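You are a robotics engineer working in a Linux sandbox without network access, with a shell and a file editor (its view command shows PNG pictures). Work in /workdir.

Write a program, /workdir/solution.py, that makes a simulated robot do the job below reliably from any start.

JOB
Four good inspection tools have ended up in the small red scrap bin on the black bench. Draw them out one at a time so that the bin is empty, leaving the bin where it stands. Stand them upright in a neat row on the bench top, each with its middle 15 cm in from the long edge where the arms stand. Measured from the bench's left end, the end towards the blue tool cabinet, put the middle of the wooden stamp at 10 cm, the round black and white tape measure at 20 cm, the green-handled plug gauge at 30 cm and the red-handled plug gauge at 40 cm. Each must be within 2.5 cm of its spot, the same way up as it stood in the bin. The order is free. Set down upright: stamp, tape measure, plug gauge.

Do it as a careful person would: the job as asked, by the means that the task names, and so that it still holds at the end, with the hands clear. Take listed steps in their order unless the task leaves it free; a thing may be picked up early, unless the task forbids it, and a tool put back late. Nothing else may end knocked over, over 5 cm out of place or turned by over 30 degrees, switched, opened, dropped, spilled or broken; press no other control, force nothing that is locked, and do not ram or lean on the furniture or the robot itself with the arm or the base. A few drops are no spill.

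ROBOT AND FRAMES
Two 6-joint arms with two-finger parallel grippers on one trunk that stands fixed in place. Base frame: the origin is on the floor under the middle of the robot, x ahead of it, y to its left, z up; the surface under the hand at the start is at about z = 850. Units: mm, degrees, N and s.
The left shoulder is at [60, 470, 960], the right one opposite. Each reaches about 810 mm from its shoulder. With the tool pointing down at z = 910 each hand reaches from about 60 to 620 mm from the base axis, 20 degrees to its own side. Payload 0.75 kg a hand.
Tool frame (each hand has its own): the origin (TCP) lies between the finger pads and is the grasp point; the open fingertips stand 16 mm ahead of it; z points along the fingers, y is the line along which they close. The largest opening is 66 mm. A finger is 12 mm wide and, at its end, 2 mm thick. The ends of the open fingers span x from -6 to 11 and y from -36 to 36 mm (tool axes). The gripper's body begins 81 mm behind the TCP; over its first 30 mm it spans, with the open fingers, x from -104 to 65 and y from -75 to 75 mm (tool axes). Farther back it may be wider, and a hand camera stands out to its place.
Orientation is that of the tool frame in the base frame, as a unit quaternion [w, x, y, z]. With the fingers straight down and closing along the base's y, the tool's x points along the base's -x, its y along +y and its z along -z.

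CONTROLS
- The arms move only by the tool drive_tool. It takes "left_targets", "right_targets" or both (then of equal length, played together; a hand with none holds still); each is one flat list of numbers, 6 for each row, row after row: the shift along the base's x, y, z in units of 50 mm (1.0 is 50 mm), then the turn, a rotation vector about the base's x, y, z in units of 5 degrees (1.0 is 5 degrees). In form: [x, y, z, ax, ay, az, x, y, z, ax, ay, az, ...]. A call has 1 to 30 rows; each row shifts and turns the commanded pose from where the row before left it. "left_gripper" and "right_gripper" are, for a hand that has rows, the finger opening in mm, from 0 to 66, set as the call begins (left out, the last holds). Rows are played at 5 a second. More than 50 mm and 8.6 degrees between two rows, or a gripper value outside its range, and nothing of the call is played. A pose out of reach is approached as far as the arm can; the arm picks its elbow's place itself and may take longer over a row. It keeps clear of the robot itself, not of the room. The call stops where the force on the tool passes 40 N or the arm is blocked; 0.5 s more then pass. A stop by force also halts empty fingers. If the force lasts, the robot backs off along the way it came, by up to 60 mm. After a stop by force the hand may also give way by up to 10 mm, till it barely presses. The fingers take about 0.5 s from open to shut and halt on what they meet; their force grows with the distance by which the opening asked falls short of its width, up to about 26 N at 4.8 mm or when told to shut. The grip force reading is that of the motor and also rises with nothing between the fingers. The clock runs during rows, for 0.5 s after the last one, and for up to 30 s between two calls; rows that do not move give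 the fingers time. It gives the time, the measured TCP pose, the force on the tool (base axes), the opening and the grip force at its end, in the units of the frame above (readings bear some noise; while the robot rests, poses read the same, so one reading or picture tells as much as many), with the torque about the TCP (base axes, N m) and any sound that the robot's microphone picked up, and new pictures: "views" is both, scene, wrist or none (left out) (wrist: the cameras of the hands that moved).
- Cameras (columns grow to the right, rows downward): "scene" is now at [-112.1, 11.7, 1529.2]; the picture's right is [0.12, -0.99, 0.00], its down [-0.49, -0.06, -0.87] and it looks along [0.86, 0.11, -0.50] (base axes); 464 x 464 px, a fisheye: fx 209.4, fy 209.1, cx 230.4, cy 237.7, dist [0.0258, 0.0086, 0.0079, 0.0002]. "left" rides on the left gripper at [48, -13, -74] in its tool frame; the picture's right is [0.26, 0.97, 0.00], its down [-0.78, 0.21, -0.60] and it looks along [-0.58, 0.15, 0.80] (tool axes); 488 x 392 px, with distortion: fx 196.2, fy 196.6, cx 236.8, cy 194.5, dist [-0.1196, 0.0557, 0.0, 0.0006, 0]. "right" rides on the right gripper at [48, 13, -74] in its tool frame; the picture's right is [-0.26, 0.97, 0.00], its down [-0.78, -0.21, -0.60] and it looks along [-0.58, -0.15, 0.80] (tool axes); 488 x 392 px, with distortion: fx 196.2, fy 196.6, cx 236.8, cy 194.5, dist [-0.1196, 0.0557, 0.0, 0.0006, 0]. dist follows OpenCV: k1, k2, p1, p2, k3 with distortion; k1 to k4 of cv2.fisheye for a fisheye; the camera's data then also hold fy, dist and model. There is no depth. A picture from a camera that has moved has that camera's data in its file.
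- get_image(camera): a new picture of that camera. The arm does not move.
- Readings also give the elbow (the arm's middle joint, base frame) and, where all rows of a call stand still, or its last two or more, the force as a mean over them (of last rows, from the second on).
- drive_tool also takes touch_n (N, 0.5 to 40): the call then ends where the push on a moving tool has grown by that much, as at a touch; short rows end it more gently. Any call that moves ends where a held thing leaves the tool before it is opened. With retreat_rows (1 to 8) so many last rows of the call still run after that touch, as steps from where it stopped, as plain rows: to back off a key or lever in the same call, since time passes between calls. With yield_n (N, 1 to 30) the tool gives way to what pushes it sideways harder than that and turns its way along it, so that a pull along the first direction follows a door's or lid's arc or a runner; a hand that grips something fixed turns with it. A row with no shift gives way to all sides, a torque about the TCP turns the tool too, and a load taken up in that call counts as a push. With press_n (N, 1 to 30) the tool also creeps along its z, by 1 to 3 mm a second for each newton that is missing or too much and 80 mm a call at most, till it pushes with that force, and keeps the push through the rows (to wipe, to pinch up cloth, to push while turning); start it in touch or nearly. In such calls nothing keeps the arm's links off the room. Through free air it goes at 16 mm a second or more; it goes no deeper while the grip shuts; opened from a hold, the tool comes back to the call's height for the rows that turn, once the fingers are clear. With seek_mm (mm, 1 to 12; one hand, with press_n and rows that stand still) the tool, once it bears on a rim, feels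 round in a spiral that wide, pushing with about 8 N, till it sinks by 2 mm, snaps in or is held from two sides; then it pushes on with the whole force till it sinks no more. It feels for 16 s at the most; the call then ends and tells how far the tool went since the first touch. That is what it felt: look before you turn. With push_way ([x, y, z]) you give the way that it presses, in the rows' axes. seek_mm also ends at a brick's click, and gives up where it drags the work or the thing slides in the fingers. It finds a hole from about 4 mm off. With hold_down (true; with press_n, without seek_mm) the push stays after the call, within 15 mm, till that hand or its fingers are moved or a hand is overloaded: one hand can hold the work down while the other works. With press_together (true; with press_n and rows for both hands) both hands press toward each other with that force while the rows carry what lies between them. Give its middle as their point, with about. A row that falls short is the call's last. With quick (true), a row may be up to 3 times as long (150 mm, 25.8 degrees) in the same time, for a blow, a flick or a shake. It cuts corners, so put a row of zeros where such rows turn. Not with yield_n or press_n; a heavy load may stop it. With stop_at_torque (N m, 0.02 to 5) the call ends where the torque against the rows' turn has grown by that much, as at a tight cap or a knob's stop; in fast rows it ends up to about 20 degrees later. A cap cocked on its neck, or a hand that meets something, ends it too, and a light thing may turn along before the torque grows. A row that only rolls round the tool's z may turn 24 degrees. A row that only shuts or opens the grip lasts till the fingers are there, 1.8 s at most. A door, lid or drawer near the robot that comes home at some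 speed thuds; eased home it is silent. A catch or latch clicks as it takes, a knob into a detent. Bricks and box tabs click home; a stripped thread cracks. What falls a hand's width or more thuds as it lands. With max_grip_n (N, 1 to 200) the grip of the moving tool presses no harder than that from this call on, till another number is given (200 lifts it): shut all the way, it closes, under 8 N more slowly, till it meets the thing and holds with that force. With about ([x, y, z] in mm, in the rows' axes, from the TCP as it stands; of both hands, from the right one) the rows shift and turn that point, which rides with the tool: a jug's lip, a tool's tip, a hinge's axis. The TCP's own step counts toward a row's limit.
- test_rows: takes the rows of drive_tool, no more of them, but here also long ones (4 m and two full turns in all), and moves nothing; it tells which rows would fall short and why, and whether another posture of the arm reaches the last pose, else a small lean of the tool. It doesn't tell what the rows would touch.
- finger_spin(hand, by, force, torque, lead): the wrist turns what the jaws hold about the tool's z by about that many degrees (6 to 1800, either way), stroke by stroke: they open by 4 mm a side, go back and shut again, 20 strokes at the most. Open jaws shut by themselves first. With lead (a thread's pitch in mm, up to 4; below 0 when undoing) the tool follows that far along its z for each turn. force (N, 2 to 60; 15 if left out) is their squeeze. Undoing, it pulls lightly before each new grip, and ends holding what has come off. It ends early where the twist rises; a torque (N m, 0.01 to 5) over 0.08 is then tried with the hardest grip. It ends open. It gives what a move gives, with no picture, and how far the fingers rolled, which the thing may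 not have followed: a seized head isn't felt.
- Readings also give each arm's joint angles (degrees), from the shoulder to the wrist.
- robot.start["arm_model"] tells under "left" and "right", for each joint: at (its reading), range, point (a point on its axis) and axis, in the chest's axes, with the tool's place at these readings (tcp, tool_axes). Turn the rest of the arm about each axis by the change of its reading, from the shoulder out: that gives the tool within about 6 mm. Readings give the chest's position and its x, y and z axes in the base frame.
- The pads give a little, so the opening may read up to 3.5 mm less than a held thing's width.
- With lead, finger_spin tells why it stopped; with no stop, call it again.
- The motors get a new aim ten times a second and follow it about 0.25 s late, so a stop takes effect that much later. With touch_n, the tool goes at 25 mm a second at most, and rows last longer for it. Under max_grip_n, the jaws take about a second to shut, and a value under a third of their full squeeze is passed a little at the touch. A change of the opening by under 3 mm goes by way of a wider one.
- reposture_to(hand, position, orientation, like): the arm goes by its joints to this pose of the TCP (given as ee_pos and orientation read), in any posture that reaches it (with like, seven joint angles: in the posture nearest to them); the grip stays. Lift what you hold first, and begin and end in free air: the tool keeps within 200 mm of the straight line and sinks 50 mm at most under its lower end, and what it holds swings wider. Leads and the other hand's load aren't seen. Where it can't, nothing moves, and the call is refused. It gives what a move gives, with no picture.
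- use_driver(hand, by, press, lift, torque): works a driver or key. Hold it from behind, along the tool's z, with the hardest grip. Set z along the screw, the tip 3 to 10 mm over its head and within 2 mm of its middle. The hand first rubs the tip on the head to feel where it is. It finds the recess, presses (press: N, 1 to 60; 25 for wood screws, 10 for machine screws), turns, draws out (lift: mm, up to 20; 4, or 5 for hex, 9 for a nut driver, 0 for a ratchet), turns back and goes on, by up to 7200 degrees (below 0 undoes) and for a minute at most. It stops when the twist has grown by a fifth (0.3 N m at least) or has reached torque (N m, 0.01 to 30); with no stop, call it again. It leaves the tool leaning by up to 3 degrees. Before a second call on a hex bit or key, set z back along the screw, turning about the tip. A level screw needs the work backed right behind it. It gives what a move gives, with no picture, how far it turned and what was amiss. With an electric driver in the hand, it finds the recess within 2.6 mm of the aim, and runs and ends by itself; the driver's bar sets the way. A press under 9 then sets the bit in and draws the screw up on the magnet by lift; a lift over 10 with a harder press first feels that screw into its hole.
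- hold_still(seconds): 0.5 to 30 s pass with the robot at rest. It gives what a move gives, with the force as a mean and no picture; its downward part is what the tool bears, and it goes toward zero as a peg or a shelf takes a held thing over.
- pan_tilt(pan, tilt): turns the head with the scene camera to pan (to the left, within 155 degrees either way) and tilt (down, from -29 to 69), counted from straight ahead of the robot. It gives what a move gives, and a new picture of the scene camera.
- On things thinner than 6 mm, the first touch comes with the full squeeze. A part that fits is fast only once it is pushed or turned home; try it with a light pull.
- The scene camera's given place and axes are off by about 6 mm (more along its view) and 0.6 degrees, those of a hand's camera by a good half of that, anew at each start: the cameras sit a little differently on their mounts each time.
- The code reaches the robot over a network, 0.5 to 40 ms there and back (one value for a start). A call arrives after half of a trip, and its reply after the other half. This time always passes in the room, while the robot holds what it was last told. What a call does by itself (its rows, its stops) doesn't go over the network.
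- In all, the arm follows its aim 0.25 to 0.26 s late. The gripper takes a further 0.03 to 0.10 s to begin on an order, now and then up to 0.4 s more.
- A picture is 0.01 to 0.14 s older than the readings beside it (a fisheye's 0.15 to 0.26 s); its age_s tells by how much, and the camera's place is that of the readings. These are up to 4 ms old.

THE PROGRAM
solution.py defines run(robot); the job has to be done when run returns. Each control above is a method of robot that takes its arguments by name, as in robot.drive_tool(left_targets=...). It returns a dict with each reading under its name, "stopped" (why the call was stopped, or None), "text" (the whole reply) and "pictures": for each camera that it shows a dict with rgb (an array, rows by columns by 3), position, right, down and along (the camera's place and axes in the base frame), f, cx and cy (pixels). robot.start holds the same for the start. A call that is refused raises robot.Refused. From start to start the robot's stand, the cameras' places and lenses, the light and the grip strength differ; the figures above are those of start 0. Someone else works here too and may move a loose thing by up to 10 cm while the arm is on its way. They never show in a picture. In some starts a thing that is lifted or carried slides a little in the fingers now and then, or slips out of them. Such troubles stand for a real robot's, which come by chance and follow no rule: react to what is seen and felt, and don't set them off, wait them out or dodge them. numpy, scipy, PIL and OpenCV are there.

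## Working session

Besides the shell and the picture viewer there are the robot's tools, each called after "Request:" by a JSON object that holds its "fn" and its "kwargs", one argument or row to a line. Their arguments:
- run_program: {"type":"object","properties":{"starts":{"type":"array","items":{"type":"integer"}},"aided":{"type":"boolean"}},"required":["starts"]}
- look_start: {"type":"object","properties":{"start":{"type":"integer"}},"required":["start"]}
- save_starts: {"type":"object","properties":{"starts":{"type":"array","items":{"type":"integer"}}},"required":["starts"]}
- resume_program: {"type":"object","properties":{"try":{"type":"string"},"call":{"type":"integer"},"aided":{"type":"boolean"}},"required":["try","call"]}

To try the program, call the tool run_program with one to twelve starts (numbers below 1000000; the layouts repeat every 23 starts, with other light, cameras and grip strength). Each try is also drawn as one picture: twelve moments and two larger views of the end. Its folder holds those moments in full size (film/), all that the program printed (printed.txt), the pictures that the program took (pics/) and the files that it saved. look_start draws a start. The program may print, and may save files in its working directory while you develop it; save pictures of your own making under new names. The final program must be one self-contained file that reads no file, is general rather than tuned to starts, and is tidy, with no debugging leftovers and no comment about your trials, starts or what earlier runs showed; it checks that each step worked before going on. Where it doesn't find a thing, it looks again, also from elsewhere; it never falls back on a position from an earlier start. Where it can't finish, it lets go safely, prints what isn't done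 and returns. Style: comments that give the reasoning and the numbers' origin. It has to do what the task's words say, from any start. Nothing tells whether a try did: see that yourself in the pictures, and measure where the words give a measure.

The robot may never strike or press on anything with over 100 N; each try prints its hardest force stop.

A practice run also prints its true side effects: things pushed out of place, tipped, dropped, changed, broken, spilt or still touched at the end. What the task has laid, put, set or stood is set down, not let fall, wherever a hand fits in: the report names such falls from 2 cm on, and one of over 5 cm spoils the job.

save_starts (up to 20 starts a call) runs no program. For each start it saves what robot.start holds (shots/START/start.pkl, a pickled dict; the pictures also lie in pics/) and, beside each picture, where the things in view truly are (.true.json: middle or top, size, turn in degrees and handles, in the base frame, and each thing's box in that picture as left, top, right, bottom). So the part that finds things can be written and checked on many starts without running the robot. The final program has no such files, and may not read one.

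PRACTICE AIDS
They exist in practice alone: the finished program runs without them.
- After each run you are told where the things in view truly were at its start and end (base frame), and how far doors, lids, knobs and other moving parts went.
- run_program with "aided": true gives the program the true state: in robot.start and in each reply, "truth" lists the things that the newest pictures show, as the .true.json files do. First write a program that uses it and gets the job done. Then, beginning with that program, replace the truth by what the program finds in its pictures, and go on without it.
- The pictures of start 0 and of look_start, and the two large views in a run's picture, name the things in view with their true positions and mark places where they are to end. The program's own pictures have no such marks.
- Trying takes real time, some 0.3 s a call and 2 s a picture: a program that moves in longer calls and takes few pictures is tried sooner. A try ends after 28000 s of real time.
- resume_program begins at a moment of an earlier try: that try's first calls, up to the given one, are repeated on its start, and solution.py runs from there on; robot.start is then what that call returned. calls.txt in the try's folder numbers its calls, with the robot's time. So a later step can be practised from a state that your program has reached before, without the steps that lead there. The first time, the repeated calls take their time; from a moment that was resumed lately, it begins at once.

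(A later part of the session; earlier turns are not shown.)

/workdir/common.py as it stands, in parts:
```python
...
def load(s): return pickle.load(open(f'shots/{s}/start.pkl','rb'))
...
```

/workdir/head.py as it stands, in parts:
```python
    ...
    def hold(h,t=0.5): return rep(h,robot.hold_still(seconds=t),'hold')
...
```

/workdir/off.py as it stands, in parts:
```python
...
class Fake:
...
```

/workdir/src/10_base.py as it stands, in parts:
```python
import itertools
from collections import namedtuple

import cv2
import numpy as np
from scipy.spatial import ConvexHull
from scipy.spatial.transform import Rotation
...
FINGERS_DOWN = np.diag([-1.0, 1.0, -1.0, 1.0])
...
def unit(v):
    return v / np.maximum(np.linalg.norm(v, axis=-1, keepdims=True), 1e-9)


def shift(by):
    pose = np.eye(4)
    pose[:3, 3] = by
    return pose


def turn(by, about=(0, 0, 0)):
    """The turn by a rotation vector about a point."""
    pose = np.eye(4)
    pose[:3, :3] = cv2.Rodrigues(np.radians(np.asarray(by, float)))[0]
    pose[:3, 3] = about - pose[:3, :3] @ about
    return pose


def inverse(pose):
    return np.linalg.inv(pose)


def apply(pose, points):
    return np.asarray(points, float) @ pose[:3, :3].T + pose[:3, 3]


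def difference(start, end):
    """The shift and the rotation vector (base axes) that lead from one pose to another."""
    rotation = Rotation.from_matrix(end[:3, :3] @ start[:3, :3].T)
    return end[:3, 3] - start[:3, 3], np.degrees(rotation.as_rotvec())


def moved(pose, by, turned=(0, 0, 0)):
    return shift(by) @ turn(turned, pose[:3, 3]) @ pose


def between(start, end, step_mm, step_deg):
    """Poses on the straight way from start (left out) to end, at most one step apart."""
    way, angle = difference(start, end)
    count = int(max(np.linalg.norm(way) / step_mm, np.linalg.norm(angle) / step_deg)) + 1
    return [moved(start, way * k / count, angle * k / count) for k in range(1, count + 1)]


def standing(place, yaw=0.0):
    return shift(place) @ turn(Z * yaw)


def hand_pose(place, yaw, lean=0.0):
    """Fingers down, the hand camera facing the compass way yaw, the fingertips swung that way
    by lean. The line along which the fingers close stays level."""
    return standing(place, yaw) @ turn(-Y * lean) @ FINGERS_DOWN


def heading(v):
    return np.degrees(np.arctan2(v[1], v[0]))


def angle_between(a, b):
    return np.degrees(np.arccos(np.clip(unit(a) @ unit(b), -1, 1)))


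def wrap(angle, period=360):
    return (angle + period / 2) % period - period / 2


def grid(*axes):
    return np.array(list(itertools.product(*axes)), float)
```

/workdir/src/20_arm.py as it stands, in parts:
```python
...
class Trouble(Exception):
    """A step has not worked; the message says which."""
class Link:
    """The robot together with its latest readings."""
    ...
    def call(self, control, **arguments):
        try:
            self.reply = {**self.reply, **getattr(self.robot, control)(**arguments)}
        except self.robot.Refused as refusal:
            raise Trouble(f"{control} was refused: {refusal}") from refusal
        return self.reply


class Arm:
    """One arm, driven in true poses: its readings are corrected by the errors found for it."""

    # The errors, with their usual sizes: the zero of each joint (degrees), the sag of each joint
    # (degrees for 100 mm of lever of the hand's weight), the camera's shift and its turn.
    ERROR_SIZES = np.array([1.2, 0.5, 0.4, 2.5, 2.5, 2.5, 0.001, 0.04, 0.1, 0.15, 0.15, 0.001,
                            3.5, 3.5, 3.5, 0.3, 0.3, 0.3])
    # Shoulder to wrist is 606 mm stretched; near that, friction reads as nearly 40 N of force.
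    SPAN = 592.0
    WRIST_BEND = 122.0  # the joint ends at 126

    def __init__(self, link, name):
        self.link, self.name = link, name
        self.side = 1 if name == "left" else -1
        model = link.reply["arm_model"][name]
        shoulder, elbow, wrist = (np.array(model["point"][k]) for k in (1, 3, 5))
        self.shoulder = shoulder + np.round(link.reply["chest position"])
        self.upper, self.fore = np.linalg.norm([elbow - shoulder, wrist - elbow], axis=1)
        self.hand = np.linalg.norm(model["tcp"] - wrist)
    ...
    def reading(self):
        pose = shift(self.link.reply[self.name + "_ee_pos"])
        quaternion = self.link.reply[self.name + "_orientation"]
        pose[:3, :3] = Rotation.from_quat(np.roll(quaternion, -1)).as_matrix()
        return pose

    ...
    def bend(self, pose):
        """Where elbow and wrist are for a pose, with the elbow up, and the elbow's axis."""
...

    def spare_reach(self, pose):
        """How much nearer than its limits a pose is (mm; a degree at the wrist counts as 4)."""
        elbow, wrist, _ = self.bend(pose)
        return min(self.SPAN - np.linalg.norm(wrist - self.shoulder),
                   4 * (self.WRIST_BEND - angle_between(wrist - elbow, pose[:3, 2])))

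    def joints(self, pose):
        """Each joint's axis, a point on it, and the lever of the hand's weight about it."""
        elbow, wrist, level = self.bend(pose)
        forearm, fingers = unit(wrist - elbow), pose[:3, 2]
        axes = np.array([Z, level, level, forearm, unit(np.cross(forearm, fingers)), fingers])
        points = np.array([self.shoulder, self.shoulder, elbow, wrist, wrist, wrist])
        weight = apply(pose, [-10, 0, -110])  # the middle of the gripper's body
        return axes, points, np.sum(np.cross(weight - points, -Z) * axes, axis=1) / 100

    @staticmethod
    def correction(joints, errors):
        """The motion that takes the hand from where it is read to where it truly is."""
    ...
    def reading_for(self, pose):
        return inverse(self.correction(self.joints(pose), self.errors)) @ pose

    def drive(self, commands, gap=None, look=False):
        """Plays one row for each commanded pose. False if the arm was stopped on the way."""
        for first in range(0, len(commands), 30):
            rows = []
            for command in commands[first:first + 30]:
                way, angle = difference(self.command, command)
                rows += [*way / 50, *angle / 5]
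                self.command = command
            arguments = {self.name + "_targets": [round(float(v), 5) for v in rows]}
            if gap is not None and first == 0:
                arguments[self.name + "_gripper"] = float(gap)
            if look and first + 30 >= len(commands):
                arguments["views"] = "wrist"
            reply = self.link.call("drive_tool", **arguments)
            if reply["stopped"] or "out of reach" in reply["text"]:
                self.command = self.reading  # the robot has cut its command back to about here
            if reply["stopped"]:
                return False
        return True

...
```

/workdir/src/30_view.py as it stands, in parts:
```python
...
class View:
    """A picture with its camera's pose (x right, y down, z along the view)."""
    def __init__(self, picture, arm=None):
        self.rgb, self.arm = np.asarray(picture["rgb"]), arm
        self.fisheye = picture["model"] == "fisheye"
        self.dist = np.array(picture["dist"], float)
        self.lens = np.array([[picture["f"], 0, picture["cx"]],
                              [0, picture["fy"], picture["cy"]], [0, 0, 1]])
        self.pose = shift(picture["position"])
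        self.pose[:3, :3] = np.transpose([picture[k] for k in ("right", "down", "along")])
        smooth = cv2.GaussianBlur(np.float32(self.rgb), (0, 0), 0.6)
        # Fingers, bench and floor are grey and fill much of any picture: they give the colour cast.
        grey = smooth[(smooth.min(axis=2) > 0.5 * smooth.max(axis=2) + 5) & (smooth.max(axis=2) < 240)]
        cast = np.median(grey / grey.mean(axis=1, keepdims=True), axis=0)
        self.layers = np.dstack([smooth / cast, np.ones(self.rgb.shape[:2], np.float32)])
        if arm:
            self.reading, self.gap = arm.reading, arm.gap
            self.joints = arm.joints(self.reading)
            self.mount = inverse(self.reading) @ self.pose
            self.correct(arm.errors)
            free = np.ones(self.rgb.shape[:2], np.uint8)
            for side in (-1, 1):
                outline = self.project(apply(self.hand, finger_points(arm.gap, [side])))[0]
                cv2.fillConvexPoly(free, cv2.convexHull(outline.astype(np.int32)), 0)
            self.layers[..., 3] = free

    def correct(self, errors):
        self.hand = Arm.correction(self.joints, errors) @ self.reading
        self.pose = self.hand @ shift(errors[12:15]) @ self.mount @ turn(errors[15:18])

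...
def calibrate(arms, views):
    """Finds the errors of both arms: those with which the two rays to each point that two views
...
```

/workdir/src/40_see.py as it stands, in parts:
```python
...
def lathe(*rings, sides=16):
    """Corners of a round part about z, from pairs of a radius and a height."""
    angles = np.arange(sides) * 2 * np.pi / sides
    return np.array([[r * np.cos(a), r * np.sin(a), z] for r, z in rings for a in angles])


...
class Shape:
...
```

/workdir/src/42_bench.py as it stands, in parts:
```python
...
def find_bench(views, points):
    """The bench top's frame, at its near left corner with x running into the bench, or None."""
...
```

```bash
cd /workdir && cat > src/45_things.py <<'E'
# ---------------------------------------------------------------------------------------------
# The things, with their measured sizes. Each has its origin under its middle, and z up.
# A box is its lowest and its highest corner in one row.
# ---------------------------------------------------------------------------------------------

BIN = Shape((box([-117.5, -75, 0], [117.5, 75, 125]), RED), piece=20)
BIN_FLOOR = 4.0
BIN_BLOCK = np.array([[-119, -77, 0, 119, 77, 125]])
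# The bin as a hand inside meets it: the floor, the low front, the back with its ledge and the
# sides. The walls are thickened outwards so that no finger's outline slips through them.
BIN_WALLS = np.array([[-119, -77, 0, 119, 77, BIN_FLOOR], [-140, -95, 0, -112, 95, 80],
                      [113, -95, 0, 140, 95, 125], [102, -95, 100, 140, 95, 125],
                      [-119, -95, 0, 140, -71, 125], [-119, 71, 0, 140, 95, 125]])
BENCH_TOP = np.array([[-2000, -2000, -100, 2000, 2000, 0]])


def gauge_shape(colour):
    """A handle on a steel plug. The plug mirrors what is around it; only its top shows."""
    return Shape((lathe((8.6, 34), (8.6, 114), sides=12), colour),
                 (lathe((15.3, 31.5), (15.3, 32.5)), WHITE))


def stamp_shape():
    ball = [(17 * np.cos(a), 61 + 17 * np.sin(a)) for a in np.radians(np.arange(-75, 76, 30))]
    return Shape((box([-14.5, -30.5, 14], [14.5, 30.5, 17]), WOOD), (lathe(*ball, sides=12), WOOD))


def tape_shape():
    """A drum with its axis along x and a flat foot, a white plate on each side, a white button."""
    def drum(radius, start, end):
        return apply(shift(33 * Z) @ turn(90 * Y), lathe((radius, start), (radius, end)))

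    button = apply(shift(33 * Z) @ turn(36.5 * X), box([-7.5, -7.5, 33], [7.5, 7.5, 37]))
    return Shape((np.vstack([drum(35, -14, 14), box([-14, -35, 0], [14, 22, 14])]), BLACK),
                 (drum(28.5, -19, -16.5), WHITE), (drum(28.5, 16.5, 19), WHITE), (button, WHITE))


class Tool:
    def __init__(self, name, spot, shape, boxes, width, grips, sides, yaws, falls):
        """spot: its distance from the bench's left end. width: between the fingers. grips: the
        heights at which it may be gripped, the surest first. sides: the angles about its z from
        which it may. yaws: enough turns to try in a search. falls: the turns by which it may topple."""
        self.name, self.spot, self.shape, self.boxes = name, spot, shape, np.array(boxes, float)
        self.width, self.grips, self.sides, self.yaws = width, grips, sides, yaws
        self.round = len(yaws) == 1
        self.height = self.boxes[:, 5].max()
        self.points = np.vstack([grid(*np.linspace(b[:3], b[3:], 4).T) for b in self.boxes])
        middle = shift(-Z * self.height / 2)
        self.lying = [shift(-Z * apply(turn(fall) @ middle, self.points)[:, 2].min())
                      @ turn(fall) @ middle for fall in falls]
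        self.pose = None

    @property
    def middle(self):
        return apply(self.pose, Z * self.height / 2)

    @property
    def upright(self):
        return angle_between(self.pose[:3, 2], Z) < 10


def make_tools():
    """In the order of work: the tall ones first, as they stand in the way of the fingers."""
    any_side = range(0, 360, 15)
    gauge = dict(boxes=[[-15, -15, 0, 15, 15, 33], [-9, -9, 33, 9, 9, 115]], width=17,
                 grips=(80, 88, 96, 102), sides=any_side, yaws=[0], falls=[90 * Y])
    return [Tool("green plug gauge", 300, gauge_shape(GREEN), **gauge),
            Tool("red plug gauge", 400, gauge_shape(RED), **gauge),
            Tool("stamp", 100, stamp_shape(), [[-16, -31, 0, 16, 31, 18], [-16, -16, 18, 16, 16, 78]],
                 width=32, grips=(52, 58), sides=any_side, yaws=range(0, 180, 30),
                 falls=[90 * Y, 90 * X]),
            Tool("tape measure", 200, tape_shape(), [[-16, -36, 0, 16, 36, 67]],
                 width=33, grips=(42, 49, 56), sides=(0, 180), yaws=range(0, 360, 20),
                 falls=[90 * Y, -90 * Y, 90 * X, -90 * X])]


def on_level(size):
    """The freedoms of a thing that rests on a level surface and reaches size mm from its origin."""
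    return np.array([[*X, 0, 0, 0], [*Y, 0, 0, 0], [0, 0, 0, *Z * np.degrees(1 / size)]])


def spread_over(frame, xs, ys, yaws):
    """Poses in a grid on the plane of a frame."""
    places = np.array([frame @ shift(place) for place in grid(xs, ys, [0])])
    return np.concatenate([places @ turn(Z * yaw) for yaw in yaws])


def around(reach, step):
    """Steps from -reach to reach, zero among them."""
    return step * np.arange(-(reach // step), reach // step + 1)


E
cat > src/50_plan.py <<'E'
# ---------------------------------------------------------------------------------------------
# Planning. A stance is a hand's pose as five numbers: x, y, z, yaw and lean (see hand_pose).
# A solid is a pair of a pose and boxes.
# ---------------------------------------------------------------------------------------------

# A finger's outline as the hand cameras show it: tool z, lowest and highest tool x, thickness.
FINGER = np.array([[-81, -22, 30, 42], [-60, -20, 28, 28], [-42, -16, 24, 27],
                   [-20, -11, 14, 18], [16, -4, 8, 3]], float)
# The face of the gripper's body and its sides a little farther back, then the camera.
BODY_POINTS = np.vstack([grid(np.linspace(-104, 65, 12), np.linspace(-75, 75, 11), [-81]),
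                         grid(np.linspace(-104, 65, 6), np.linspace(-75, 75, 6), [-111]),
                         grid([35, 60], [-25, 0, 25], [-72])])
TRAVEL_ROOM = 35.0  # the hand sags by up to 15 mm, and a tool may slide down in it by 20


@functools.lru_cache
def finger_points(gap, sides=(-1, 1)):
    points = []
    for z in np.linspace(-81, 16, 14):
        low, high, thick = (np.interp(z, FINGER[:, 0], column) for column in FINGER.T[1:])
        across = np.outer(sides, [gap / 2, gap / 2 + thick]).ravel()
        points.append(grid(np.linspace(low, high, 3), across, [z]))
    return np.vstack(points)


def hand_points(gap):
    return np.vstack([finger_points(gap), BODY_POINTS])


def clearance(points, solids):
    """The least distance from points to solids; below zero inside one."""
    least = np.inf
    for pose, boxes in solids:
        own = ((points - pose[:3, 3]) @ pose[:3, :3]).T[:, None]
        beyond = np.maximum(boxes.T[:3, :, None] - own, own - boxes.T[3:, :, None])
        distance = np.linalg.norm(np.maximum(beyond, 0), axis=0) + np.minimum(beyond.max(axis=0), 0)
        least = min(least, distance.min())
    return least


def room_from_above(points, solids):
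    """The clearance of points all along their way straight down."""
    return clearance(np.vstack([points + Z * up for up in (0, 15, 35, 60)]), solids)


def raised(stance, points, solids):
    """The stance, lifted until the points (tool axes) have room to travel."""
    stance = np.array(stance, float)
    points = apply(hand_pose(stance), points)
    while (lack := TRAVEL_ROOM - clearance(points, solids)) > 0.5:
        points[:, 2] += max(lack, 4)
        stance[2] += max(lack, 4)
    return stance


def plan_route(arm, start, end, points, solids):
    """Stances from above start to above end, as low as leaves room, or None. A way round an
    obstacle is taken before one over it."""
    start, end = raised(start, points, solids), raised(end, points, solids)
    over = None
    for detour in sorted(grid(around(120, 60), around(120, 60), [0], [0], (0, 15)), key=np.linalg.norm):
        via = (start + end) / 2 + detour
        way = np.vstack([np.linspace(a, b, int(np.linalg.norm((b - a)[[0, 1, 3, 4]]) / 20) + 2)[:-1]
                         for a, b in ((start, via), (via, end))] + [end])
        way[1:-1, 2] = min(start[2], end[2])
        heights = maximum_filter1d([raised(stance, points, solids)[2] for stance in way], 3)
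        way[:, 2] = np.minimum(np.maximum.accumulate(heights), np.maximum.accumulate(heights[::-1])[::-1])
        if all(arm.spare_reach(hand_pose(stance)) > -5 for stance in way):
            if heights.max() < max(start[2], end[2]) + 15:
                return way
            over = way if over is None else over
    return over


def strain(arm, stance, room):
    """How awkward a stance is, in mm of sorts; infinite if it cannot be taken."""
    spare = arm.spare_reach(hand_pose(stance))
    if spare < 0 or room < 3:
        return np.inf
    twist = abs(stance[3] - heading(stance[:3] - arm.shoulder))
    return 3 * max(0, 14 - room) + 0.3 * max(0, 25 - spare) + 0.25 * abs(stance[4]) + 0.05 * twist


def plan_grips(arm, tool, opening, solids, blocks):
    """The stances in which an arm can grip a tool and lift it, each with its cost, the best first.
    solids: what the hand must keep off. blocks: what the tool is then to be lifted clear of."""
    grips = []
    for side, lean, height in grid(tool.sides, LEANS, tool.grips):
        closing = (tool.pose @ turn(Z * side))[:3, 0]
        if abs(closing[2]) > 0.15:
            continue
        place = apply(tool.pose, Z * height)
        place[2] = max(place[2], apply(tool.pose, tool.points)[:, 2].min() + 21)  # for the fingertips
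        stance = arm.stance(hand_pose([*place, heading(closing) - 90, lean]))
        hand = hand_pose(stance)
        if arm.spare_reach(hand) < 0:
            continue
        room = room_from_above(apply(hand, hand_points(opening)), solids)
        if room > 3:
            lifted = raised(stance, apply(inverse(hand) @ tool.pose, tool.points), blocks)
            grips.append((strain(arm, lifted, room) + 0.5 * (height - tool.grips[0]), stance))
    return sorted((grip for grip in grips if grip[0] < np.inf), key=lambda grip: grip[0])


LEANS = (-50, -40, -10, 0, 5, 10, 15, 20, 25, 30, 40, 50)


def plan_set_down(arm, tool, held, targets, solids):
    """The cost of the easiest of the target poses for a tool that is held so, and that pose."""
    best = np.inf, None
    for target in targets:
        stance = arm.stance(target @ inverse(held))
        above = stance + [0, 0, TRAVEL_ROOM, 0, 0]
        if strain(arm, above, np.inf) < best[0] and abs(stance[4]) < 55:
            room = room_from_above(apply(hand_pose(stance), hand_points(tool.width + 30)), solids)
            best = min(best, (strain(arm, above, room), target), key=lambda option: option[0])
    return best


E
python3 - <<'E'
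s=open('src/10_base.py').read()
s=s.replace("import itertools\nfrom collections import namedtuple\n","import functools\nimport itertools\n").replace("from scipy.spatial import ConvexHull","from scipy.ndimage import maximum_filter1d\nfrom scipy.spatial import ConvexHull")
a=s.index("def hand_pose"); b=s.index("def heading")
s=s[:a]+'''def hand_pose(stance):
    """The pose for x, y, z, yaw, lean: fingers down, the hand camera facing the compass way yaw,
    the fingertips swung that way by lean. The line along which the fingers close stays level."""
    return standing(stance[:3], stance[3]) @ turn(-Y * stance[4]) @ FINGERS_DOWN


'''+s[b:]
open('src/10_base.py','w').write(s)
s=open('src/30_view.py').read()
s=s.replace("finger_points(arm.gap, [side])","finger_points(arm.gap, (side,))")
s=s.replace("    def correct(self, errors):",'''    def unmasked(self):
        """The view for a thing that is held: that lies before the fingers, not behind them."""
        self.layers[..., 3] = 1
        return self

    def correct(self, errors):''')
open('src/30_view.py','w').write(s)
s=open('src/20_arm.py').read()
a=s.index("    def spare_reach"); b=s.index("    def joints")
s=s[:a]+'''    def spare_reach(self, pose):
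        """How far inside the arm's limits a pose is (mm; a degree at the wrist counts as 4). The
        wrist bends up to 126 degrees; when it is nearly straight, its two rolls whip round."""
        elbow, wrist, level = self.bend(pose)
        bent = angle_between(wrist - elbow, pose[:3, 2])
        hinge = np.cross(wrist - elbow, pose[:3, 2])
        degrees = min(122 - bent, bent - 20, 80 - angle_between(hinge, level),
                      165 - angle_between(hinge, pose[:3, 1]))
        return min(self.SPAN - np.linalg.norm(wrist - self.shoulder), 4 * degrees)

    def stance(self, pose):
        """The five numbers of hand_pose, with a yaw that the wrist reaches without winding up."""
        out = heading(pose[:3, 3] - self.shoulder)
        lean = np.arctan2(pose[:3, 2] @ unit(np.cross(pose[:3, 1], Z)), -pose[2, 2])
        return np.array([*pose[:3, 3], out + wrap(heading(pose[:3, 1]) - 90 - out), np.degrees(lean)])

'''+s[b:]
s=s.replace("    WRIST_BEND = 122.0  # the joint ends at 126\n","")
a=s.index("    def drive(")
s=s[:a]+'''    def drive(self, commands, **options):
        """Plays one row for each commanded pose."""
        for first in range(0, len(commands), 30):
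            rows = []
            for command in commands[first:first + 30]:
                way, angle = difference(self.command, command)
                rows += [round(float(number), 5) for number in (*way / 50, *angle / 5)]
                self.command = command
            reply = self.link.call("drive_tool", **{self.name + "_targets": rows}, **options)
            if reply["stopped"] or "out of reach" in reply["text"]:
                self.command = self.reading  # the robot has cut its command back to about here
            if reply["stopped"]:
                raise Trouble(f"the {self.name} arm was stopped: {reply['stopped']}")

    def follow(self, stances, step):
        """Goes through true stances in straight lines, step mm a row at most."""
        commands = [self.command]
        for stance in stances:
            commands += between(commands[-1], self.reading_for(hand_pose(stance)), step, 8.0)
        self.drive(commands[1:])

    def nudge(self, by, turned=(0, 0, 0)):
        """Moves on from where the hand is, keeping the lag between command and hand."""
        self.drive(between(self.command, moved(self.command, by, turned), 12.0, 3.0))

    def settle(self, stance, across=1.5, upward=2.5, tries=5):
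        """Goes straight to a stance and takes out the lag that friction leaves."""
        for _ in range(tries):
            way, angle = difference(self.pose, hand_pose(stance))
            level = abs(way[2]) < upward
            if level and np.linalg.norm(way[:2]) < across and np.linalg.norm(angle) < 2.0:
                return
            # Friction holds the hand 10 mm above its command at most.
            if way[2] < 0 and self.reading[2, 3] - self.command[2, 3] > 20:
                raise Trouble(f"the {self.name} hand has come down on something")
            self.nudge(way * [0.9, 0.9, not level], 0.7 * angle)

    def set_gap(self, gap):
        self.drive([self.command] * 4, **{self.name + "_gripper": float(min(gap, 66))})

    def look(self):
        # A picture is older than the readings beside it, so the arm rests a moment for it.
        self.drive([self.command], views="wrist")
        return View(self.link.reply["pictures"][self.name], self)


'''
open('src/20_arm.py','w').write(s)
E
cat > src/60_world.py <<'E'
# ---------------------------------------------------------------------------------------------
# What is known of the bench
# ---------------------------------------------------------------------------------------------

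ROW_DEPTH = 150.0  # from the task
NEAR_ENOUGH = 12.0  # half of the task's 25 mm; the other half is left for errors of measuring
SURE, LIKELY = 0.42, 0.28  # shares of an outline borne out; chance fits stay near 0.2


class World:
    def __init__(self):
        self.bench = self.bin = None
        self.tools = make_tools()

    def in_bin(self, places, margin=0.0):
        return np.all(abs(apply(inverse(self.bin), places)[..., :2]) < BIN_BLOCK[0, 3:5] - margin, axis=-1)

    def solids(self, but=None, bin_boxes=BIN_BLOCK):
        tools = [(t.pose, t.boxes) for t in self.tools if t is not but and t.pose is not None]
        return [(self.bench, BENCH_TOP), (self.bin, bin_boxes), *tools]

    def spot(self, tool):
        return self.bench @ shift([ROW_DEPTH, -tool.spot, 0])

    def miss(self, tool):
        """How far from its spot a tool stands."""
        if tool.pose is None or not tool.upright:
            return np.inf
        return np.linalg.norm((tool.pose - self.spot(tool))[:2, 3])

    def waiting_place(self, tool, arms):
        """A free place on the bench, as near to both arms as may be, to hand a tool over."""
        things = self.solids(but=tool)[1:]
        places = apply(self.bench, grid(range(55, 250, 20), range(-800, -50, 10), [0]))
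        free = [place for place in places if clearance(place[None] + 20 * Z, things) > 78]
        return shift(min(free, key=lambda place: max(np.linalg.norm(place - arm.shoulder) for arm in arms))
                     - self.bench[:3, 3]) @ self.bench

    def find_bin(self, views):
        """Finds the bin anywhere on the bench, or again within the 100 mm that it may be moved."""
        if self.bin is None:
            seeds = spread_over(self.bench, range(70, 330, 25), range(-900, -70, 25), around(80, 20))
        else:
            seeds = spread_over(self.bin, around(100, 25), around(100, 25), around(30, 15))
        pose, share = BIN.fit(views, seeds, on_level(120), 25)
        note("bin", pose[:2, 3], round(heading(pose[:, 0]), 1), round(share, 2))
        if share > LIKELY:
            self.bin = pose
        return share > LIKELY

    def resting_poses(self, tool, centre, reach, toppled):
        """The poses around a place in which a tool could rest, on the bench or in the bin."""
        frame = shift([*centre[:2], self.bench[2, 3]])
        places = spread_over(frame, around(reach, 8), around(reach, 8), [0])
        at = places[:, :3, 3]
        inside = self.in_bin(at, 12)
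        at[inside, 2] += BIN_FLOOR
        x, y, _ = apply(inverse(self.bench), at).T
        free = (inside | ~self.in_bin(at, -8)) & (x > 0) & (y < 0)
        free &= np.linalg.norm(at[:, :2] - centre[:2], axis=1) <= reach
        for other in self.tools:
            if other is not tool and other.pose is not None:
                free &= np.linalg.norm((at - other.middle)[:, :2], axis=1) > 24
        rests = [turn(Z * yaw) for yaw in tool.yaws]
        if toppled:
            rests += [turn(Z * yaw) @ rest for yaw in range(0, 360, 15) for rest in tool.lying]
        return np.concatenate([places[free] @ rest for rest in rests])

    def find_tool(self, tool, views, centre, reach, toppled=False):
        """The tool's best pose around a place, and the share of its outline that is borne out."""
        seeds = self.resting_poses(tool, centre, reach, toppled)
        if not len(seeds):
            return None, 0.0
        pose, share = tool.shape.fit(views, seeds, on_level(35), 8)
        note("found", tool.name[:5], pose[:3, 3], round(heading(pose[:, 0])), round(angle_between(pose[:3, 2], Z)), round(share, 2))
        return pose, share


def find_held(tool, view, held):
    """How a tool that was held so (its pose in the hand's frame) sits in the fingers now."""
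    before = view.hand @ held
    grip, (x, y, z) = view.hand[:3, 3], view.hand[:3, :3].T
    seeds = [shift(x * a + z * b) @ turn(y * swing, grip) @ before
             for a, b, swing in grid(around(18, 6), range(-12, 37, 6), around(30, 10))]
    freedoms = np.array([[*x, 0, 0, 0], [*z, 0, 0, 0], [*0.3 * y, 0, 0, 0],
                         [*np.cross(y, before[:3, 3] - grip) / 40, *np.degrees(y / 40)],
                         [0, 0, 0, *np.degrees(before[:3, 2] / 40)]])

    def doubt(poses):
        """One picture tells depth poorly, so each mm of sliding and degree of turning must pay."""
        change = poses - before
        return (0.6 * np.linalg.norm(change @ [0, 0, tool.height / 2, 1], axis=1)
                + 0.7 * np.degrees(np.linalg.norm(change[:, :3, :3], axis=(1, 2))))

    pose, share = tool.shape.fit([view.unmasked()], seeds, freedoms, 6, doubt)
    note("held", tool.name[:5], pose[:3, 3] - before[:3, 3], difference(before, pose)[1], round(share, 2))
    return inverse(view.hand) @ pose


E
cat > src/70_job.py <<'E'
# ---------------------------------------------------------------------------------------------
# The job
# ---------------------------------------------------------------------------------------------

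# Stances from which the left hand looks the bench over; the right one takes their mirror images.
# They stay above the hands' starting height, and differ in yaw and lean so that the calibration
# can tell the joints' errors apart. The last is where the arm waits, out of the other's way.
SURVEY = np.array([[270, 120, 1080, -10, -5], [330, 30, 1070, -45, 15], [380, 150, 1075, -95, 20],
                   [350, 150, 1080, -100, -15], [390, 180, 1070, -60, 0], [420, 150, 1070, -20, 20],
                   [380, 250, 1070, 40, 0], [400, 270, 1100, 0, -18], [270, 280, 1100, -90, 0],
                   [300, 380, 1100, 0, -18], [260, 400, 1100, -25, 0]], float)
MOVES_A_TOOL = 7  # two are needed at most; the rest are for putting things right


def mirrored(stances, arm):
    return stances * [1, arm.side, 1, arm.side, 1]


class Job:
    def __init__(self, robot):
        self.link = Link(robot)
        self.arms = [Arm(self.link, "right"), Arm(self.link, "left")]
        self.world = World()
        self.load = None  # the arm, the tool in its fingers and the tool's pose in the hand's frame

    # Getting about

    def travel(self, arm, stance):
        """Takes a hand, empty or laden, to above a stance, with the other arm out of the way."""
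        for other in self.arms:
            if other is not arm:
                self.park(other)
        self.go(arm, stance)

    def go(self, arm, stance):
        start = arm.stance(arm.pose)
        points, solids = self.bulk(arm)
        route = plan_route(arm, start, stance, points, solids)
        if route is None:
            raise Trouble(f"the {arm.name} hand has no way to {np.round(stance[:3])}")
        note("route", route[0], route[len(route) // 2], route[-1], route[:, 2].max())
        if route[0, 2] > start[2] + 8:
            arm.settle(route[0], 6, 6, tries=2)
        arm.follow(route[1:], 18 if self.load else 35)

    def bulk(self, arm):
        """The points of a hand and its load, and the solids that they must keep off."""
        if not self.load:
            return hand_points(arm.gap), self.world.solids()
        _, tool, held = self.load
        return np.vstack([hand_points(arm.gap), apply(held, tool.points)]), self.world.solids(but=tool)

    def park(self, arm):
        stance = mirrored(SURVEY[-1], arm)
        if np.linalg.norm(arm.pose[:3, 3] - stance[:3]) > 40:
            self.go(arm, stance)

    # Looking

    def survey(self):
        """Calibrates the arms and finds bench, bin and tools. A second round looks from elsewhere."""
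        world, views = self.world, []
        self.arms[1].follow(mirrored(SURVEY[-1:], self.arms[1]), 35)
        for aside in ([0, 0, 0, 0, 0], [-40, 20, 25, 15, -5]):
            for arm in self.arms:
                for stance in mirrored(np.vstack([SURVEY[:-1] + aside, SURVEY[-1]]), arm):
                    arm.follow([stance], 35)
                    views.append(arm.look())
            world.bench = find_bench(views, calibrate(self.arms, views))
            if world.bench is not None and world.find_bin(views):
                break
        else:
            raise Trouble("the bin was not found" if world.bench is not None else "the bench's edges were not found")
        note("bench", world.bench[:3, 3], round(heading(world.bench[:, 0]), 2))
        views.sort(key=lambda view: np.linalg.norm((view.hand - world.bin)[:2, 3]))
        for tool in world.tools:
            pose, share = world.find_tool(tool, views[:5], world.bin[:3, 3], 130)
            tool.pose = pose if share > LIKELY else None

    def look_at(self, place, aside=0.0):
        """A picture of a place from high up, by the nearer arm; aside turns the way it looks."""
        arm = min(self.arms, key=lambda arm: np.linalg.norm(place - arm.shoulder))
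        out = heading(place - arm.shoulder)
        for lean, back in grid((0, 10, 20, 30), (30, 60)):
            stance = np.array([*apply(standing(place, out + aside), -X * (back + 3 * lean))[:2],
                               self.world.bench[2, 3] + 215, out + aside, lean])
            if arm.spare_reach(hand_pose(stance)) > 5:
                self.travel(arm, stance)
                arm.set_gap(66)
                return [arm.look()]
        return []

    def search(self, tool, near):
        """Looks for a tool from two sides: near a place, in the bin, then all over the bench."""
        world = self.world
        everywhere = apply(world.bench, grid((90, 260), range(-80, -900, -170), [0]))
        best = LIKELY
        tool.pose = None
        for place in [near, world.bin[:3, 3], *sorted(everywhere, key=lambda p: np.linalg.norm(p - near))]:
            views = self.look_at(place, -40) + self.look_at(place, 40)
            pose, share = world.find_tool(tool, views, place, 130, toppled=True) if views else (None, 0)
            if share > best:
                tool.pose, best = pose, share
            if best > SURE:
                break
        if tool.pose is None:
            raise Trouble("it was not found")

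    def has_stayed(self, tool, view, reach):
        """Finds a tool afresh in a view; false if that is too far off for the plan to hold."""
        before = tool.pose
        pose, share = self.world.find_tool(tool, [view], tool.middle, reach, not tool.upright)
        if share < LIKELY:
            raise Trouble("it is not where it was")
        # Of the poses that look alike, the one nearest to the old one is kept.
        period = {1: 1, 6: 180}.get(len(tool.yaws), 360)
        tool.pose = min((pose @ turn(Z * yaw) for yaw in range(0, 360, period)),
                        key=lambda twin: np.linalg.norm(twin - before))
        way, angle = difference(before, tool.pose)
        return np.linalg.norm(way) < 6 and np.linalg.norm(angle) < 10

    # Moving a tool

    def opening(self, tool):
        """The gap with which the fingers come down: narrow where the bin's walls are near."""
        return tool.width + (16 if self.world.in_bin(tool.middle) else 30)

    def plan(self, tool):
        """The arm, its grip and the poses that it may set the tool down in: on the tool's spot if
        one arm can do that, else where the other arm can take over."""
        world = self.world
        blocks = world.solids(but=tool)
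        solids = world.solids(tool, BIN_WALLS) if world.in_bin(tool.middle) else blocks
        grips = [(cost, arm, grip) for arm in self.arms
                 for cost, grip in plan_grips(arm, tool, self.opening(tool), solids, blocks)[:60]]
        any_yaw = range(0, 360, 15)
        waiting = world.waiting_place(tool, self.arms)
        choices = [spread_over(world.spot(tool), [0], [0], any_yaw if tool.round else (0, 180)),
                   spread_over(waiting, [0], [0], tool.sides)]
        for targets in choices:
            plans = []
            for cost, arm, grip in grips:
                held = inverse(hand_pose(grip)) @ tool.pose
                more, target = plan_set_down(arm, tool, held, targets, blocks)
                if more < np.inf:
                    plans.append((cost + more, arm, grip, held, target))
            for cost, arm, grip, held, target in sorted(plans, key=lambda plan: plan[0])[:6]:
                points = np.vstack([hand_points(tool.width), apply(held, tool.points)])
                if plan_route(arm, grip, arm.stance(target @ inverse(held)), points, blocks) is not None:
                    note("plan", tool.name[:5], arm.name, round(cost), grip, round(room_from_above(apply(hand_pose(grip), hand_points(self.opening(tool))), solids)), arm.stance(target @ inverse(held)))
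                    return arm, grip, targets
        raise Trouble("no hand can get at it")

    def approach(self, tool):
        """Brings an open hand around the tool, following the tool if it is moved meanwhile."""
        for _ in range(4):
            arm, grip, targets = self.plan(tool)
            held = inverse(hand_pose(grip)) @ tool.pose
            top = apply(tool.pose, tool.points)[:, 2].max()
            self.travel(arm, [*grip[:2], top + 60, *grip[3:]])
            arm.set_gap(self.opening(tool))
            if not self.has_stayed(tool, arm.look(), 110):
                continue
            grip = arm.stance(tool.pose @ inverse(held))
            arm.settle([*grip[:2], arm.pose[2, 3] - 8, *grip[3:]], 2.5, 8, tries=3)
            arm.settle([*grip[:2], top + 22, *grip[3:]], 2, 5, tries=3)  # fingertips just over it
            if not self.has_stayed(tool, arm.look(), 110):
                continue
            arm.settle(arm.stance(tool.pose @ inverse(held)))
            return arm, targets
        raise Trouble("it is somewhere else at each look")

    def check_grip(self, arm, tool):
        # The pads give by 3.5 mm, and more around a ball.
        if not tool.width - 12 < arm.gap < tool.width + 6:
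            raise Trouble(f"it is not in the fingers, which are {arm.gap:.0f} mm apart")

    def look_at_load(self):
        """Checks that the tool is still held, and notes where it has slid to."""
        arm, tool, held = self.load
        view = arm.look()
        self.check_grip(arm, tool)
        seen = find_held(tool, view, held)
        if np.linalg.norm((seen - held)[:3, 3]) > 7:  # less is within the error of one picture
            self.load = arm, tool, seen

    def pick_up(self, arm, tool):
        arm.set_gap(0)
        self.check_grip(arm, tool)
        held = inverse(arm.pose) @ tool.pose
        self.load = arm, tool, held
        stance = raised(arm.stance(arm.pose), *self.bulk(arm))
        arm.settle(stance, 6, 6, tries=3)
        self.look_at_load()

    def carry(self, targets):
        """Takes the load to above the easiest of the targets, which it returns."""
        arm, tool, held = self.load
        cost, target = plan_set_down(arm, tool, held, targets, self.world.solids(but=tool))
        if target is None:
            raise Trouble("as it sits in the fingers, it cannot be set down there")
        self.travel(arm, arm.stance(target @ inverse(held)))
        self.look_at_load()
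        return target

    def set_down(self, target):
        """Lowers the load until the surface bears it, lets go and lifts the hand off."""
        arm, tool, held = self.load
        stance = arm.stance(target @ inverse(held))
        arm.settle(stance + [0, 0, 24, 0, 0], 3, 6, tries=2)
        arm.settle(stance + [0, 0, 11, 0, 0], 2, 4, tries=3)
        # The force reading is mostly friction. The touch shows as the hand ceasing to follow.
        unfollowed = 0.0
        for _ in range(16):
            before = arm.pose[2, 3]
            arm.nudge(-3 * Z)
            sunk, left = before - arm.pose[2, 3], arm.pose[2, 3] - stance[2]
            unfollowed = unfollowed + 3 - sunk if sunk < 1.5 else 0.0
            if left < -8 or unfollowed > (4 if left < 4 else 10):
                break
        note("down", tool.name[:5], round(left, 1), round(unfollowed, 1), arm.gap)
        self.check_grip(arm, tool)
        arm.nudge(Z * unfollowed)  # or the hand would drop by as much when it opens
        tool.pose, self.load = target, None
        self.let_go(arm, self.opening(tool))

    def let_go(self, arm, gap):
        arm.set_gap(gap)
        arm.settle(raised(arm.stance(arm.pose), *self.bulk(arm)), 6, 8, tries=2)

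    def move(self, tool):
        """Moves a tool once, and sees where it has come to stand."""
        arm, targets = self.approach(tool)
        self.pick_up(arm, tool)
        self.set_down(self.carry(targets))
        self.has_stayed(tool, arm.look(), 40)

    def work(self):
        world = self.world
        self.survey()
        for tool in world.tools:
            for _ in range(3):
                if tool.pose is None:
                    self.search(tool, world.bin[:3, 3])
                if world.miss(tool) > NEAR_ENOUGH:
                    self.move(tool)
        for arm in self.arms:
            self.park(arm)


def run(robot):
    Job(robot).work()
E
cat >> off.py <<'E'
def note(*a): print(*a)
E
cat > t25.py <<'E'
from off import *
L=pickle.load(open('runs/008_start1/log.pkl','rb'))
for e in(0,-50,-100):
    J=Job(Fake(L[0][2])); W=J.world; W.bench=shift([300+e,400,850]); W.bin=shift([430+e,-170,850])
    for t,p in zip(W.tools,((490,-140),(490,-200),(355,-170),(420,-170))): t.pose=shift([p[0]+e,p[1],854])
    for t in W.tools:
        while W.miss(t)>1:
            t0=time.time(); arm,grip,targets=J.plan(t); held=inverse(hand_pose(grip))@t.pose; t1=time.time()
            c,T=plan_set_down(arm,t,held,targets,W.solids(t))
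            r=plan_route(arm,grip,arm.stance(T@inverse(held)),np.vstack([hand_points(t.width), apply(held, t.points)]),W.solids(t)); t.pose=T
            print(f'     {t1-t0:.1f}s {time.time()-t1:.1f}s',r[0][2].round(),r[len(r)//2],r[:,2].max().round())
E
python3 t25.py
```

```text
plan green right 32 [ 490. -140.  956.   60.   25.] 12 [355.   0. 952.  60.  25.]
     5.3s 0.1s 1112.0 [ 422.5  -70.  1114.3   60.    25. ] 1114.0
plan green left 5 [355.   0. 930. -60.   5.] 42 [450. 100. 930. -45.   5.]
     6.9s 0.0s 965.0 [402.5  50.  965.  -52.5   5. ] 965.0
plan red p right 36 [ 490. -200.  956.  -30.   30.] 12 [450.   0. 952.  45.  30.]
     4.0s 0.0s 1112.0 [ 470.  -100.  1112.     7.5   30. ] 1112.0
plan stamp right 16 [ 355. -170.  912.    0.    5.] 13 [355.  10. 908.  75.   5.]
     3.2s 0.1s 1069.0 [ 355.   -80.  1072.7   37.5   20. ] 1073.0
plan stamp left 6 [355.  10. 902. -60.   5.] 15 [450. 300. 902.  45.   5.]
     2.5s 0.1s 937.0 [353.2 169.5 937.   -2.3   5. ] 937.0
plan tape  right 21 [ 420. -170.  910.   90.    0.] 13 [355.  10. 906.  90.   0.]
     0.7s 0.3s 1067.0 [ 340.7  -92.9 1073.4   90.    12.9] 1074.0
plan tape  left 10 [355.  10. 899. -90.   5.] 15 [450. 200. 899. -90.   5.]
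     1.4s 0.5s 934.0 [344.1 145.6 934.  -90.    5. ] 934.0
plan green right 25 [ 440. -140.  956.   45.   15.] 12 [305.   0. 952.  60.  15.]
     6.1s 0.1s 1112.0 [ 372.5  -70.  1112.    52.5   15. ] 1112.0
plan green left 1 [305.   0. 930. -60.   0.] 36 [400. 100. 930. -45.   0.]
     6.1s 0.0s 965.0 [352.5  50.  965.  -52.5   0. ] 965.0
plan red p right 23 [ 440. -200.  950.  -45.   20.] 14 [400.   0. 946.  60.  20.]
     4.7s 0.0s 1106.0 [ 420.  -100.  1106.     7.5   20. ] 1106.0
plan stamp right 6 [ 305. -170.  912.    0.    0.] 15 [305. -10. 908.  60.   0.]
     4.2s 0.0s 1068.0 [ 305.  -90. 1068.   30.    0.] 1068.0
plan stamp left 7 [305. -10. 902. -75.   5.] 15 [400. 300. 902.  45.   5.]
     2.6s 0.1s 937.0 [303.2 160.5 937.   -9.    5. ] 937.0
plan tape  right 14 [ 370. -170.  910.   90.    0.] 13 [305. -10. 906.  90.   0.]
     0.4s 0.0s 1066.0 [ 337.5  -90.  1066.    90.     0. ] 1066.0
plan tape  left 12 [305. -10. 899. -90.  10.] 16 [400. 200. 899. -90.  10.]
     0.9s 0.5s 934.0 [293.9 136.7 934.  -90.   10. ] 934.0
plan green right 38 [ 390. -140.  956.   60.   30.] 11 [350. 100. 952.  60.  30.]
     3.9s 0.0s 1112.0 [370. -20. 991.  60.  30.] 1112.0
plan red p right 23 [ 390. -200.  950.  -45.   20.] 14 [350.  -0. 946.  60.  20.]
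     4.8s 0.1s 1106.0 [ 370.  -100.  1106.     7.5   20. ] 1106.0
plan stamp right 6 [ 255. -170.  912.    0.    0.] 15 [255. -10. 908.  60.   0.]
     4.4s 0.0s 1068.0 [ 255.  -90. 1068.   30.    0.] 1068.0
plan stamp left 7 [255. -10. 902. -90.   5.] 16 [350. 300. 902.  30.   5.]
     3.1s 0.1s 937.0 [253.2 160.5 937.  -24.    5. ] 937.0
plan tape  right 13 [ 320. -170.  910.   90.    0.] 13 [255. -10. 906.  90.   0.]
     0.4s 0.0s 1066.0 [ 287.5  -90.  1066.    90.     0. ] 1066.0
plan tape  left 12 [255. -10. 899. -90.  10.] 16 [350. 200. 899. -90.  10.]
     1.4s 0.5s 934.0 [243.9 136.7 934.  -90.   10. ] 938.0
```

```bash
cd /workdir && sed -i 's/3 \* max(0, 14 - room)/4 * max(0, 11 - room)/; s/0.5 \* (height - tool.grips\[0\])/0.9 * (height - tool.grips[0])/' src/50_plan.py && python3 t25.py | grep plan && cat > build.sh <<'E'
cat src/*.py recorder.py > solution.py
E
sh build.sh
```

```text
plan green right 31 [ 490. -140.  950.   60.   25.] 10 [355.   0. 946.  60.  25.]
plan green left 5 [355.   0. 930. -60.   5.] 42 [450. 100. 930. -45.   5.]
plan red p right 32 [ 490. -200.  934.  -45.   20.] 11 [450.  -0. 930.  45.  20.]
plan stamp right 8 [ 355. -170.  906.    0.    0.] 11 [355.   0. 902.  75.   0.]
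plan stamp left 6 [355.   0. 902. -75.   5.] 15 [450. 300. 902.  30.   5.]
plan tape  right 22 [ 420. -170.  910.   90.    0.] 13 [355.   0. 906.  90.   0.]
plan tape  left 9 [355.   0. 892. -90.  10.] 14 [450. 200. 892. -90.  10.]
plan green right 27 [ 440. -140.  950.   45.   10.] 10 [305.  -0. 946.  60.  10.]
plan green left 1 [305.   0. 930. -60.   0.] 36 [400. 100. 930. -45.   0.]
plan red p right 20 [ 440. -200.  934.  -45.   20.] 11 [400.   0. 930.   0.  20.]
plan stamp right 8 [ 305. -170.  906.    0.    0.] 11 [305.  30. 902.  60.   0.]
plan stamp left 4 [305.  30. 902. -90.   0.] 20 [400. 300. 902.  30.   0.]
plan tape  right 22 [ 370. -170.  910.   90.    0.] 13 [305.  30. 906.  90.   0.]
plan tape  left 8 [305.  30. 892. -90.   0.] 11 [400. 200. 892.  90.   0.]
plan green right 37 [ 390. -140.  950.   60.   25.] 10 [350. 100. 946.  60.  25.]
plan red p right 17 [ 390. -200.  934.  -45.   20.] 11 [350.  -0. 930.   0.  20.]
plan stamp right 3 [ 255. -170.  906.    0.    0.] 11 [255.  30. 902.  75.   0.]
plan stamp left 3 [255.  30. 902. -90.   0.] 20 [350. 300. 902.  15.   0.]
plan tape  right 16 [ 320. -170.  910.   90.    0.] 13 [255.  30. 906.  90.   0.]
plan tape  left 6 [255.  30. 892. -90.   5.] 11 [350. 200. 892. -90.   5.]
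```

Request:
{"fn": "run_program", "kwargs": {
  "starts": [13,14,15],
  "aided": true
}}

```text
start 13: the program crashed; ended at 109 s after 56 calls; force stops 0; side effects: go gauge is still touched; picture: runs/009_start13/film.png
truly, at the start (base frame, mm): rubber stamp middle [255.0, -170.0, 893.0], turned -90.0 degrees; bench front strip top [325.0, -450.0, 850.0], turned -90.0 degrees; tape measure middle [320.0, -170.0, 887.0], turned -90.0 degrees; green plug gauge middle [390.0, -140.0, 911.0], turned -90.0 degrees; red plug gauge middle [390.0, -200.0, 911.0], turned -90.0 degrees; scrap tray middle [330.0, -170.0, 912.0], turned -90.0 degrees; job card middle [530.0, 210.0, 851.0], turned -87.0 degrees; scrubbing brush middle [547.0, -325.0, 892.0], turned 0.0 degrees; drilled flange middle [560.0, -100.0, 866.0], turned -145.0 degrees; bolt middle [645.0, 150.0, 857.0], turned -66.0 degrees; bolt middle [675.0, 85.0, 857.0], turned -128.0 degrees
truly, at the end (base frame, mm): rubber stamp middle [255.0, -170.0, 893.0], turned -90.0 degrees; bench front strip top [325.0, -450.0, 850.0], turned -90.0 degrees; tape measure middle [320.0, -170.0, 887.0], turned -90.0 degrees; green plug gauge middle [388.0, -139.0, 1038.0], turned -70.0 degrees; red plug gauge middle [390.0, -200.0, 911.0], turned -90.0 degrees; scrap tray middle [330.0, -170.0, 912.0], turned -90.0 degrees; drilled flange middle [560.0, -100.0, 866.0], turned -145.0 degrees; scrubbing brush middle [547.0, -325.0, 892.0], turned 0.0 degrees; job card middle [530.0, 210.0, 851.0], turned -87.0 degrees; bronze bush middle [700.0, -275.0, 864.0], turned -90.0 degrees; ink pad middle [718.0, -90.0, 858.0], turned 180.0 degrees; bronze bush middle [700.0, -317.0, 864.0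], turned -70.0 degrees; bolt middle [675.0, 85.0, 857.0], turned -128.0 degrees
Traceback (most recent call last):
  File "solution.py", line 1135, in run
    try: _job(rec)
         ~~~~^^^^^
  File "solution.py", line 1110, in run
    Job(robot).work()
    ~~~~~~~~~~~~~~~^^
  File "solution.py", line 1104, in work
    self.move(tool)
    ~~~~~~~~~^^^^^^
  File "solution.py", line 1093, in move
    self.set_down(self.carry(targets))
                  ~~~~~~~~~~^^^^^^^^^
  File "solution.py", line 1059, in carry
    raise Trouble("as it sits in the fingers, it cannot be set down there")
<run_path>.Trouble: as it sits in the fingers, it cannot be set down there

start 14: the program crashed; ended at 100 s after 48 calls; force stops 0; side effects: none; picture: runs/009_start14/film.png
truly, at the start (base frame, mm): rubber stamp middle [305.0, -170.0, 893.0], turned -90.0 degrees; bench front strip top [375.0, -450.0, 850.0], turned -90.0 degrees; tape measure middle [370.0, -170.0, 887.0], turned -90.0 degrees; green plug gauge middle [440.0, -140.0, 911.0], turned -90.0 degrees; red plug gauge middle [440.0, -200.0, 911.0], turned -90.0 degrees; scrap tray middle [380.0, -170.0, 912.0], turned -90.0 degrees; job card middle [580.0, 210.0, 851.0], turned -87.0 degrees; drilled flange middle [610.0, -100.0, 866.0], turned -145.0 degrees; scrubbing brush middle [597.0, -325.0, 892.0], turned 0.0 degrees; bolt middle [695.0, 150.0, 857.0], turned -66.0 degrees; bolt middle [725.0, 85.0, 857.0], turned -128.0 degrees; nut middle [705.0, 275.0, 853.0], turned -30.0 degrees
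truly, at the end (base frame, mm): rubber stamp middle [305.0, -170.0, 893.0], turned -90.0 degrees; bench front strip top [375.0, -450.0, 850.0], turned -90.0 degrees; tape measure middle [370.0, -170.0, 887.0], turned -90.0 degrees; green plug gauge middle [440.0, -140.0, 911.0], turned -90.0 degrees; red plug gauge middle [440.0, -200.0, 911.0], turned -90.0 degrees; scrap tray middle [380.0, -170.0, 912.0], turned -90.0 degrees; drilled flange middle [610.0, -100.0, 866.0], turned -145.0 degrees; scrubbing brush middle [597.0, -325.0, 892.0], turned 0.0 degrees; bronze bush middle [750.0, -275.0, 864.0], turned -90.0 degrees; ink pad middle [768.0, -90.0, 858.0], turned -180.0 degrees; bronze bush middle [750.0, -317.0, 864.0], turned -70.0 degrees; bolt middle [725.0, 85.0, 857.0], turned -128.0 degrees; bronze bush middle [750.0, -359.0, 864.0], turned -50.0 degrees; job card middle [580.0, 210.0, 851.0], turned -87.0 degrees; bronze bush middle [795.0, -295.0, 864.0], turned -30.0 degrees; bolt middle [695.0, 150.0, 857.0], turned -66.0 degrees
Traceback (most recent call last):
  File "solution.py", line 1135, in run
    try: _job(rec)
         ~~~~^^^^^
  File "solution.py", line 1110, in run
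    Job(robot).work()
    ~~~~~~~~~~~~~~~^^
  File "solution.py", line 1104, in work
    self.move(tool)
    ~~~~~~~~~^^^^^^
  File "solution.py", line 1091, in move
    arm, targets = self.approach(tool)
                   ~~~~~~~~~~~~~^^^^^^
  File "solution.py", line 1020, in approach
    if not self.has_stayed(tool, arm.look(), 110):
           ~~~~~~~~~~~~~~~^^^^^^^^^^^^^^^^^^^^^^^
  File "solution.py", line 972, in has_stayed
    raise Trouble("it is not where it was")
<run_path>.Trouble: it is not where it was

start 15: the program crashed; ended at 360 s after 226 calls; force stops 0; side effects: none; picture: runs/009_start15/film.png
truly, at the start (base frame, mm): rubber stamp middle [255.0, -170.0, 893.0], turned -90.0 degrees; bench front strip top [325.0, -450.0, 850.0], turned -90.0 degrees; tape measure middle [320.0, -170.0, 887.0], turned -90.0 degrees; green plug gauge middle [390.0, -140.0, 911.0], turned -90.0 degrees; red plug gauge middle [390.0, -200.0, 911.0], turned -90.0 degrees; scrap tray middle [330.0, -170.0, 912.0], turned -90.0 degrees; drilled flange middle [560.0, -100.0, 866.0], turned -145.0 degrees; job card middle [530.0, 210.0, 851.0], turned -87.0 degrees; scrubbing brush middle [547.0, -325.0, 892.0], turned 0.0 degrees; bolt middle [645.0, 150.0, 857.0], turned -66.0 degrees
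truly, at the end (base frame, mm): rubber stamp middle [357.0, 298.0, 889.0], turned 90.0 degrees; bench front strip top [325.0, -450.0, 850.0], turned -90.0 degrees; tape measure middle [260.0, -4.0, 883.0], turned -83.0 degrees; green plug gauge middle [351.0, 95.0, 907.0], turned -118.0 degrees; red plug gauge middle [353.0, 3.0, 907.0], turned 9.0 degrees; scrap tray middle [330.0, -170.0, 912.0], turned -90.0 degrees; drilled flange middle [560.0, -100.0, 866.0], turned -145.0 degrees; job card middle [530.0, 210.0, 851.0], turned -87.0 degrees; scrubbing brush middle [547.0, -325.0, 892.0], turned 0.0 degrees; turned flange middle [560.0, -550.0, 866.0], turned -100.0 degrees
truly, parts that move: parts scale tare button slides from 0 (shut) to 2 (open) mm: -0 at the start, -0 to -0 on the way, -0 at the end
Traceback (most recent call last):
  File "solution.py", line 1135, in run
    try: _job(rec)
         ~~~~^^^^^
  File "solution.py", line 1110, in run
    Job(robot).work()
    ~~~~~~~~~~~~~~~^^
  File "solution.py", line 1104, in work
    self.move(tool)
    ~~~~~~~~~^^^^^^
  File "solution.py", line 1093, in move
    self.set_down(self.carry(targets))
                  ~~~~~~~~~~^^^^^^^^^
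  File "solution.py", line 1060, in carry
    self.travel(arm, arm.stance(target @ inverse(held)))
    ~~~~~~~~~~~^^^^^^^^^^^^^^^^^^^^^^^^^^^^^^^^^^^^^^^^^
  File "solution.py", line 891, in travel
    self.go(arm, stance)
    ~~~~~~~^^^^^^^^^^^^^
  File "solution.py", line 902, in go
    arm.follow(route[1:], 18 if self.load else 35)
    ~~~~~~~~~~^^^^^^^^^^^^^^^^^^^^^^^^^^^^^^^^^^^^
  File "solution.py", line 214, in follow
    self.drive(commands[1:])
    ~~~~~~~~~~^^^^^^^^^^^^^^
  File "solution.py", line 207, in drive
    raise Trouble(f"the {self.name} arm was stopped: {reply['stopped']}")
<run_path>.Trouble: the left arm was stopped: stopped in row 4 (left hand): the held thing left the tool; the commanded pose is now the measured one
```

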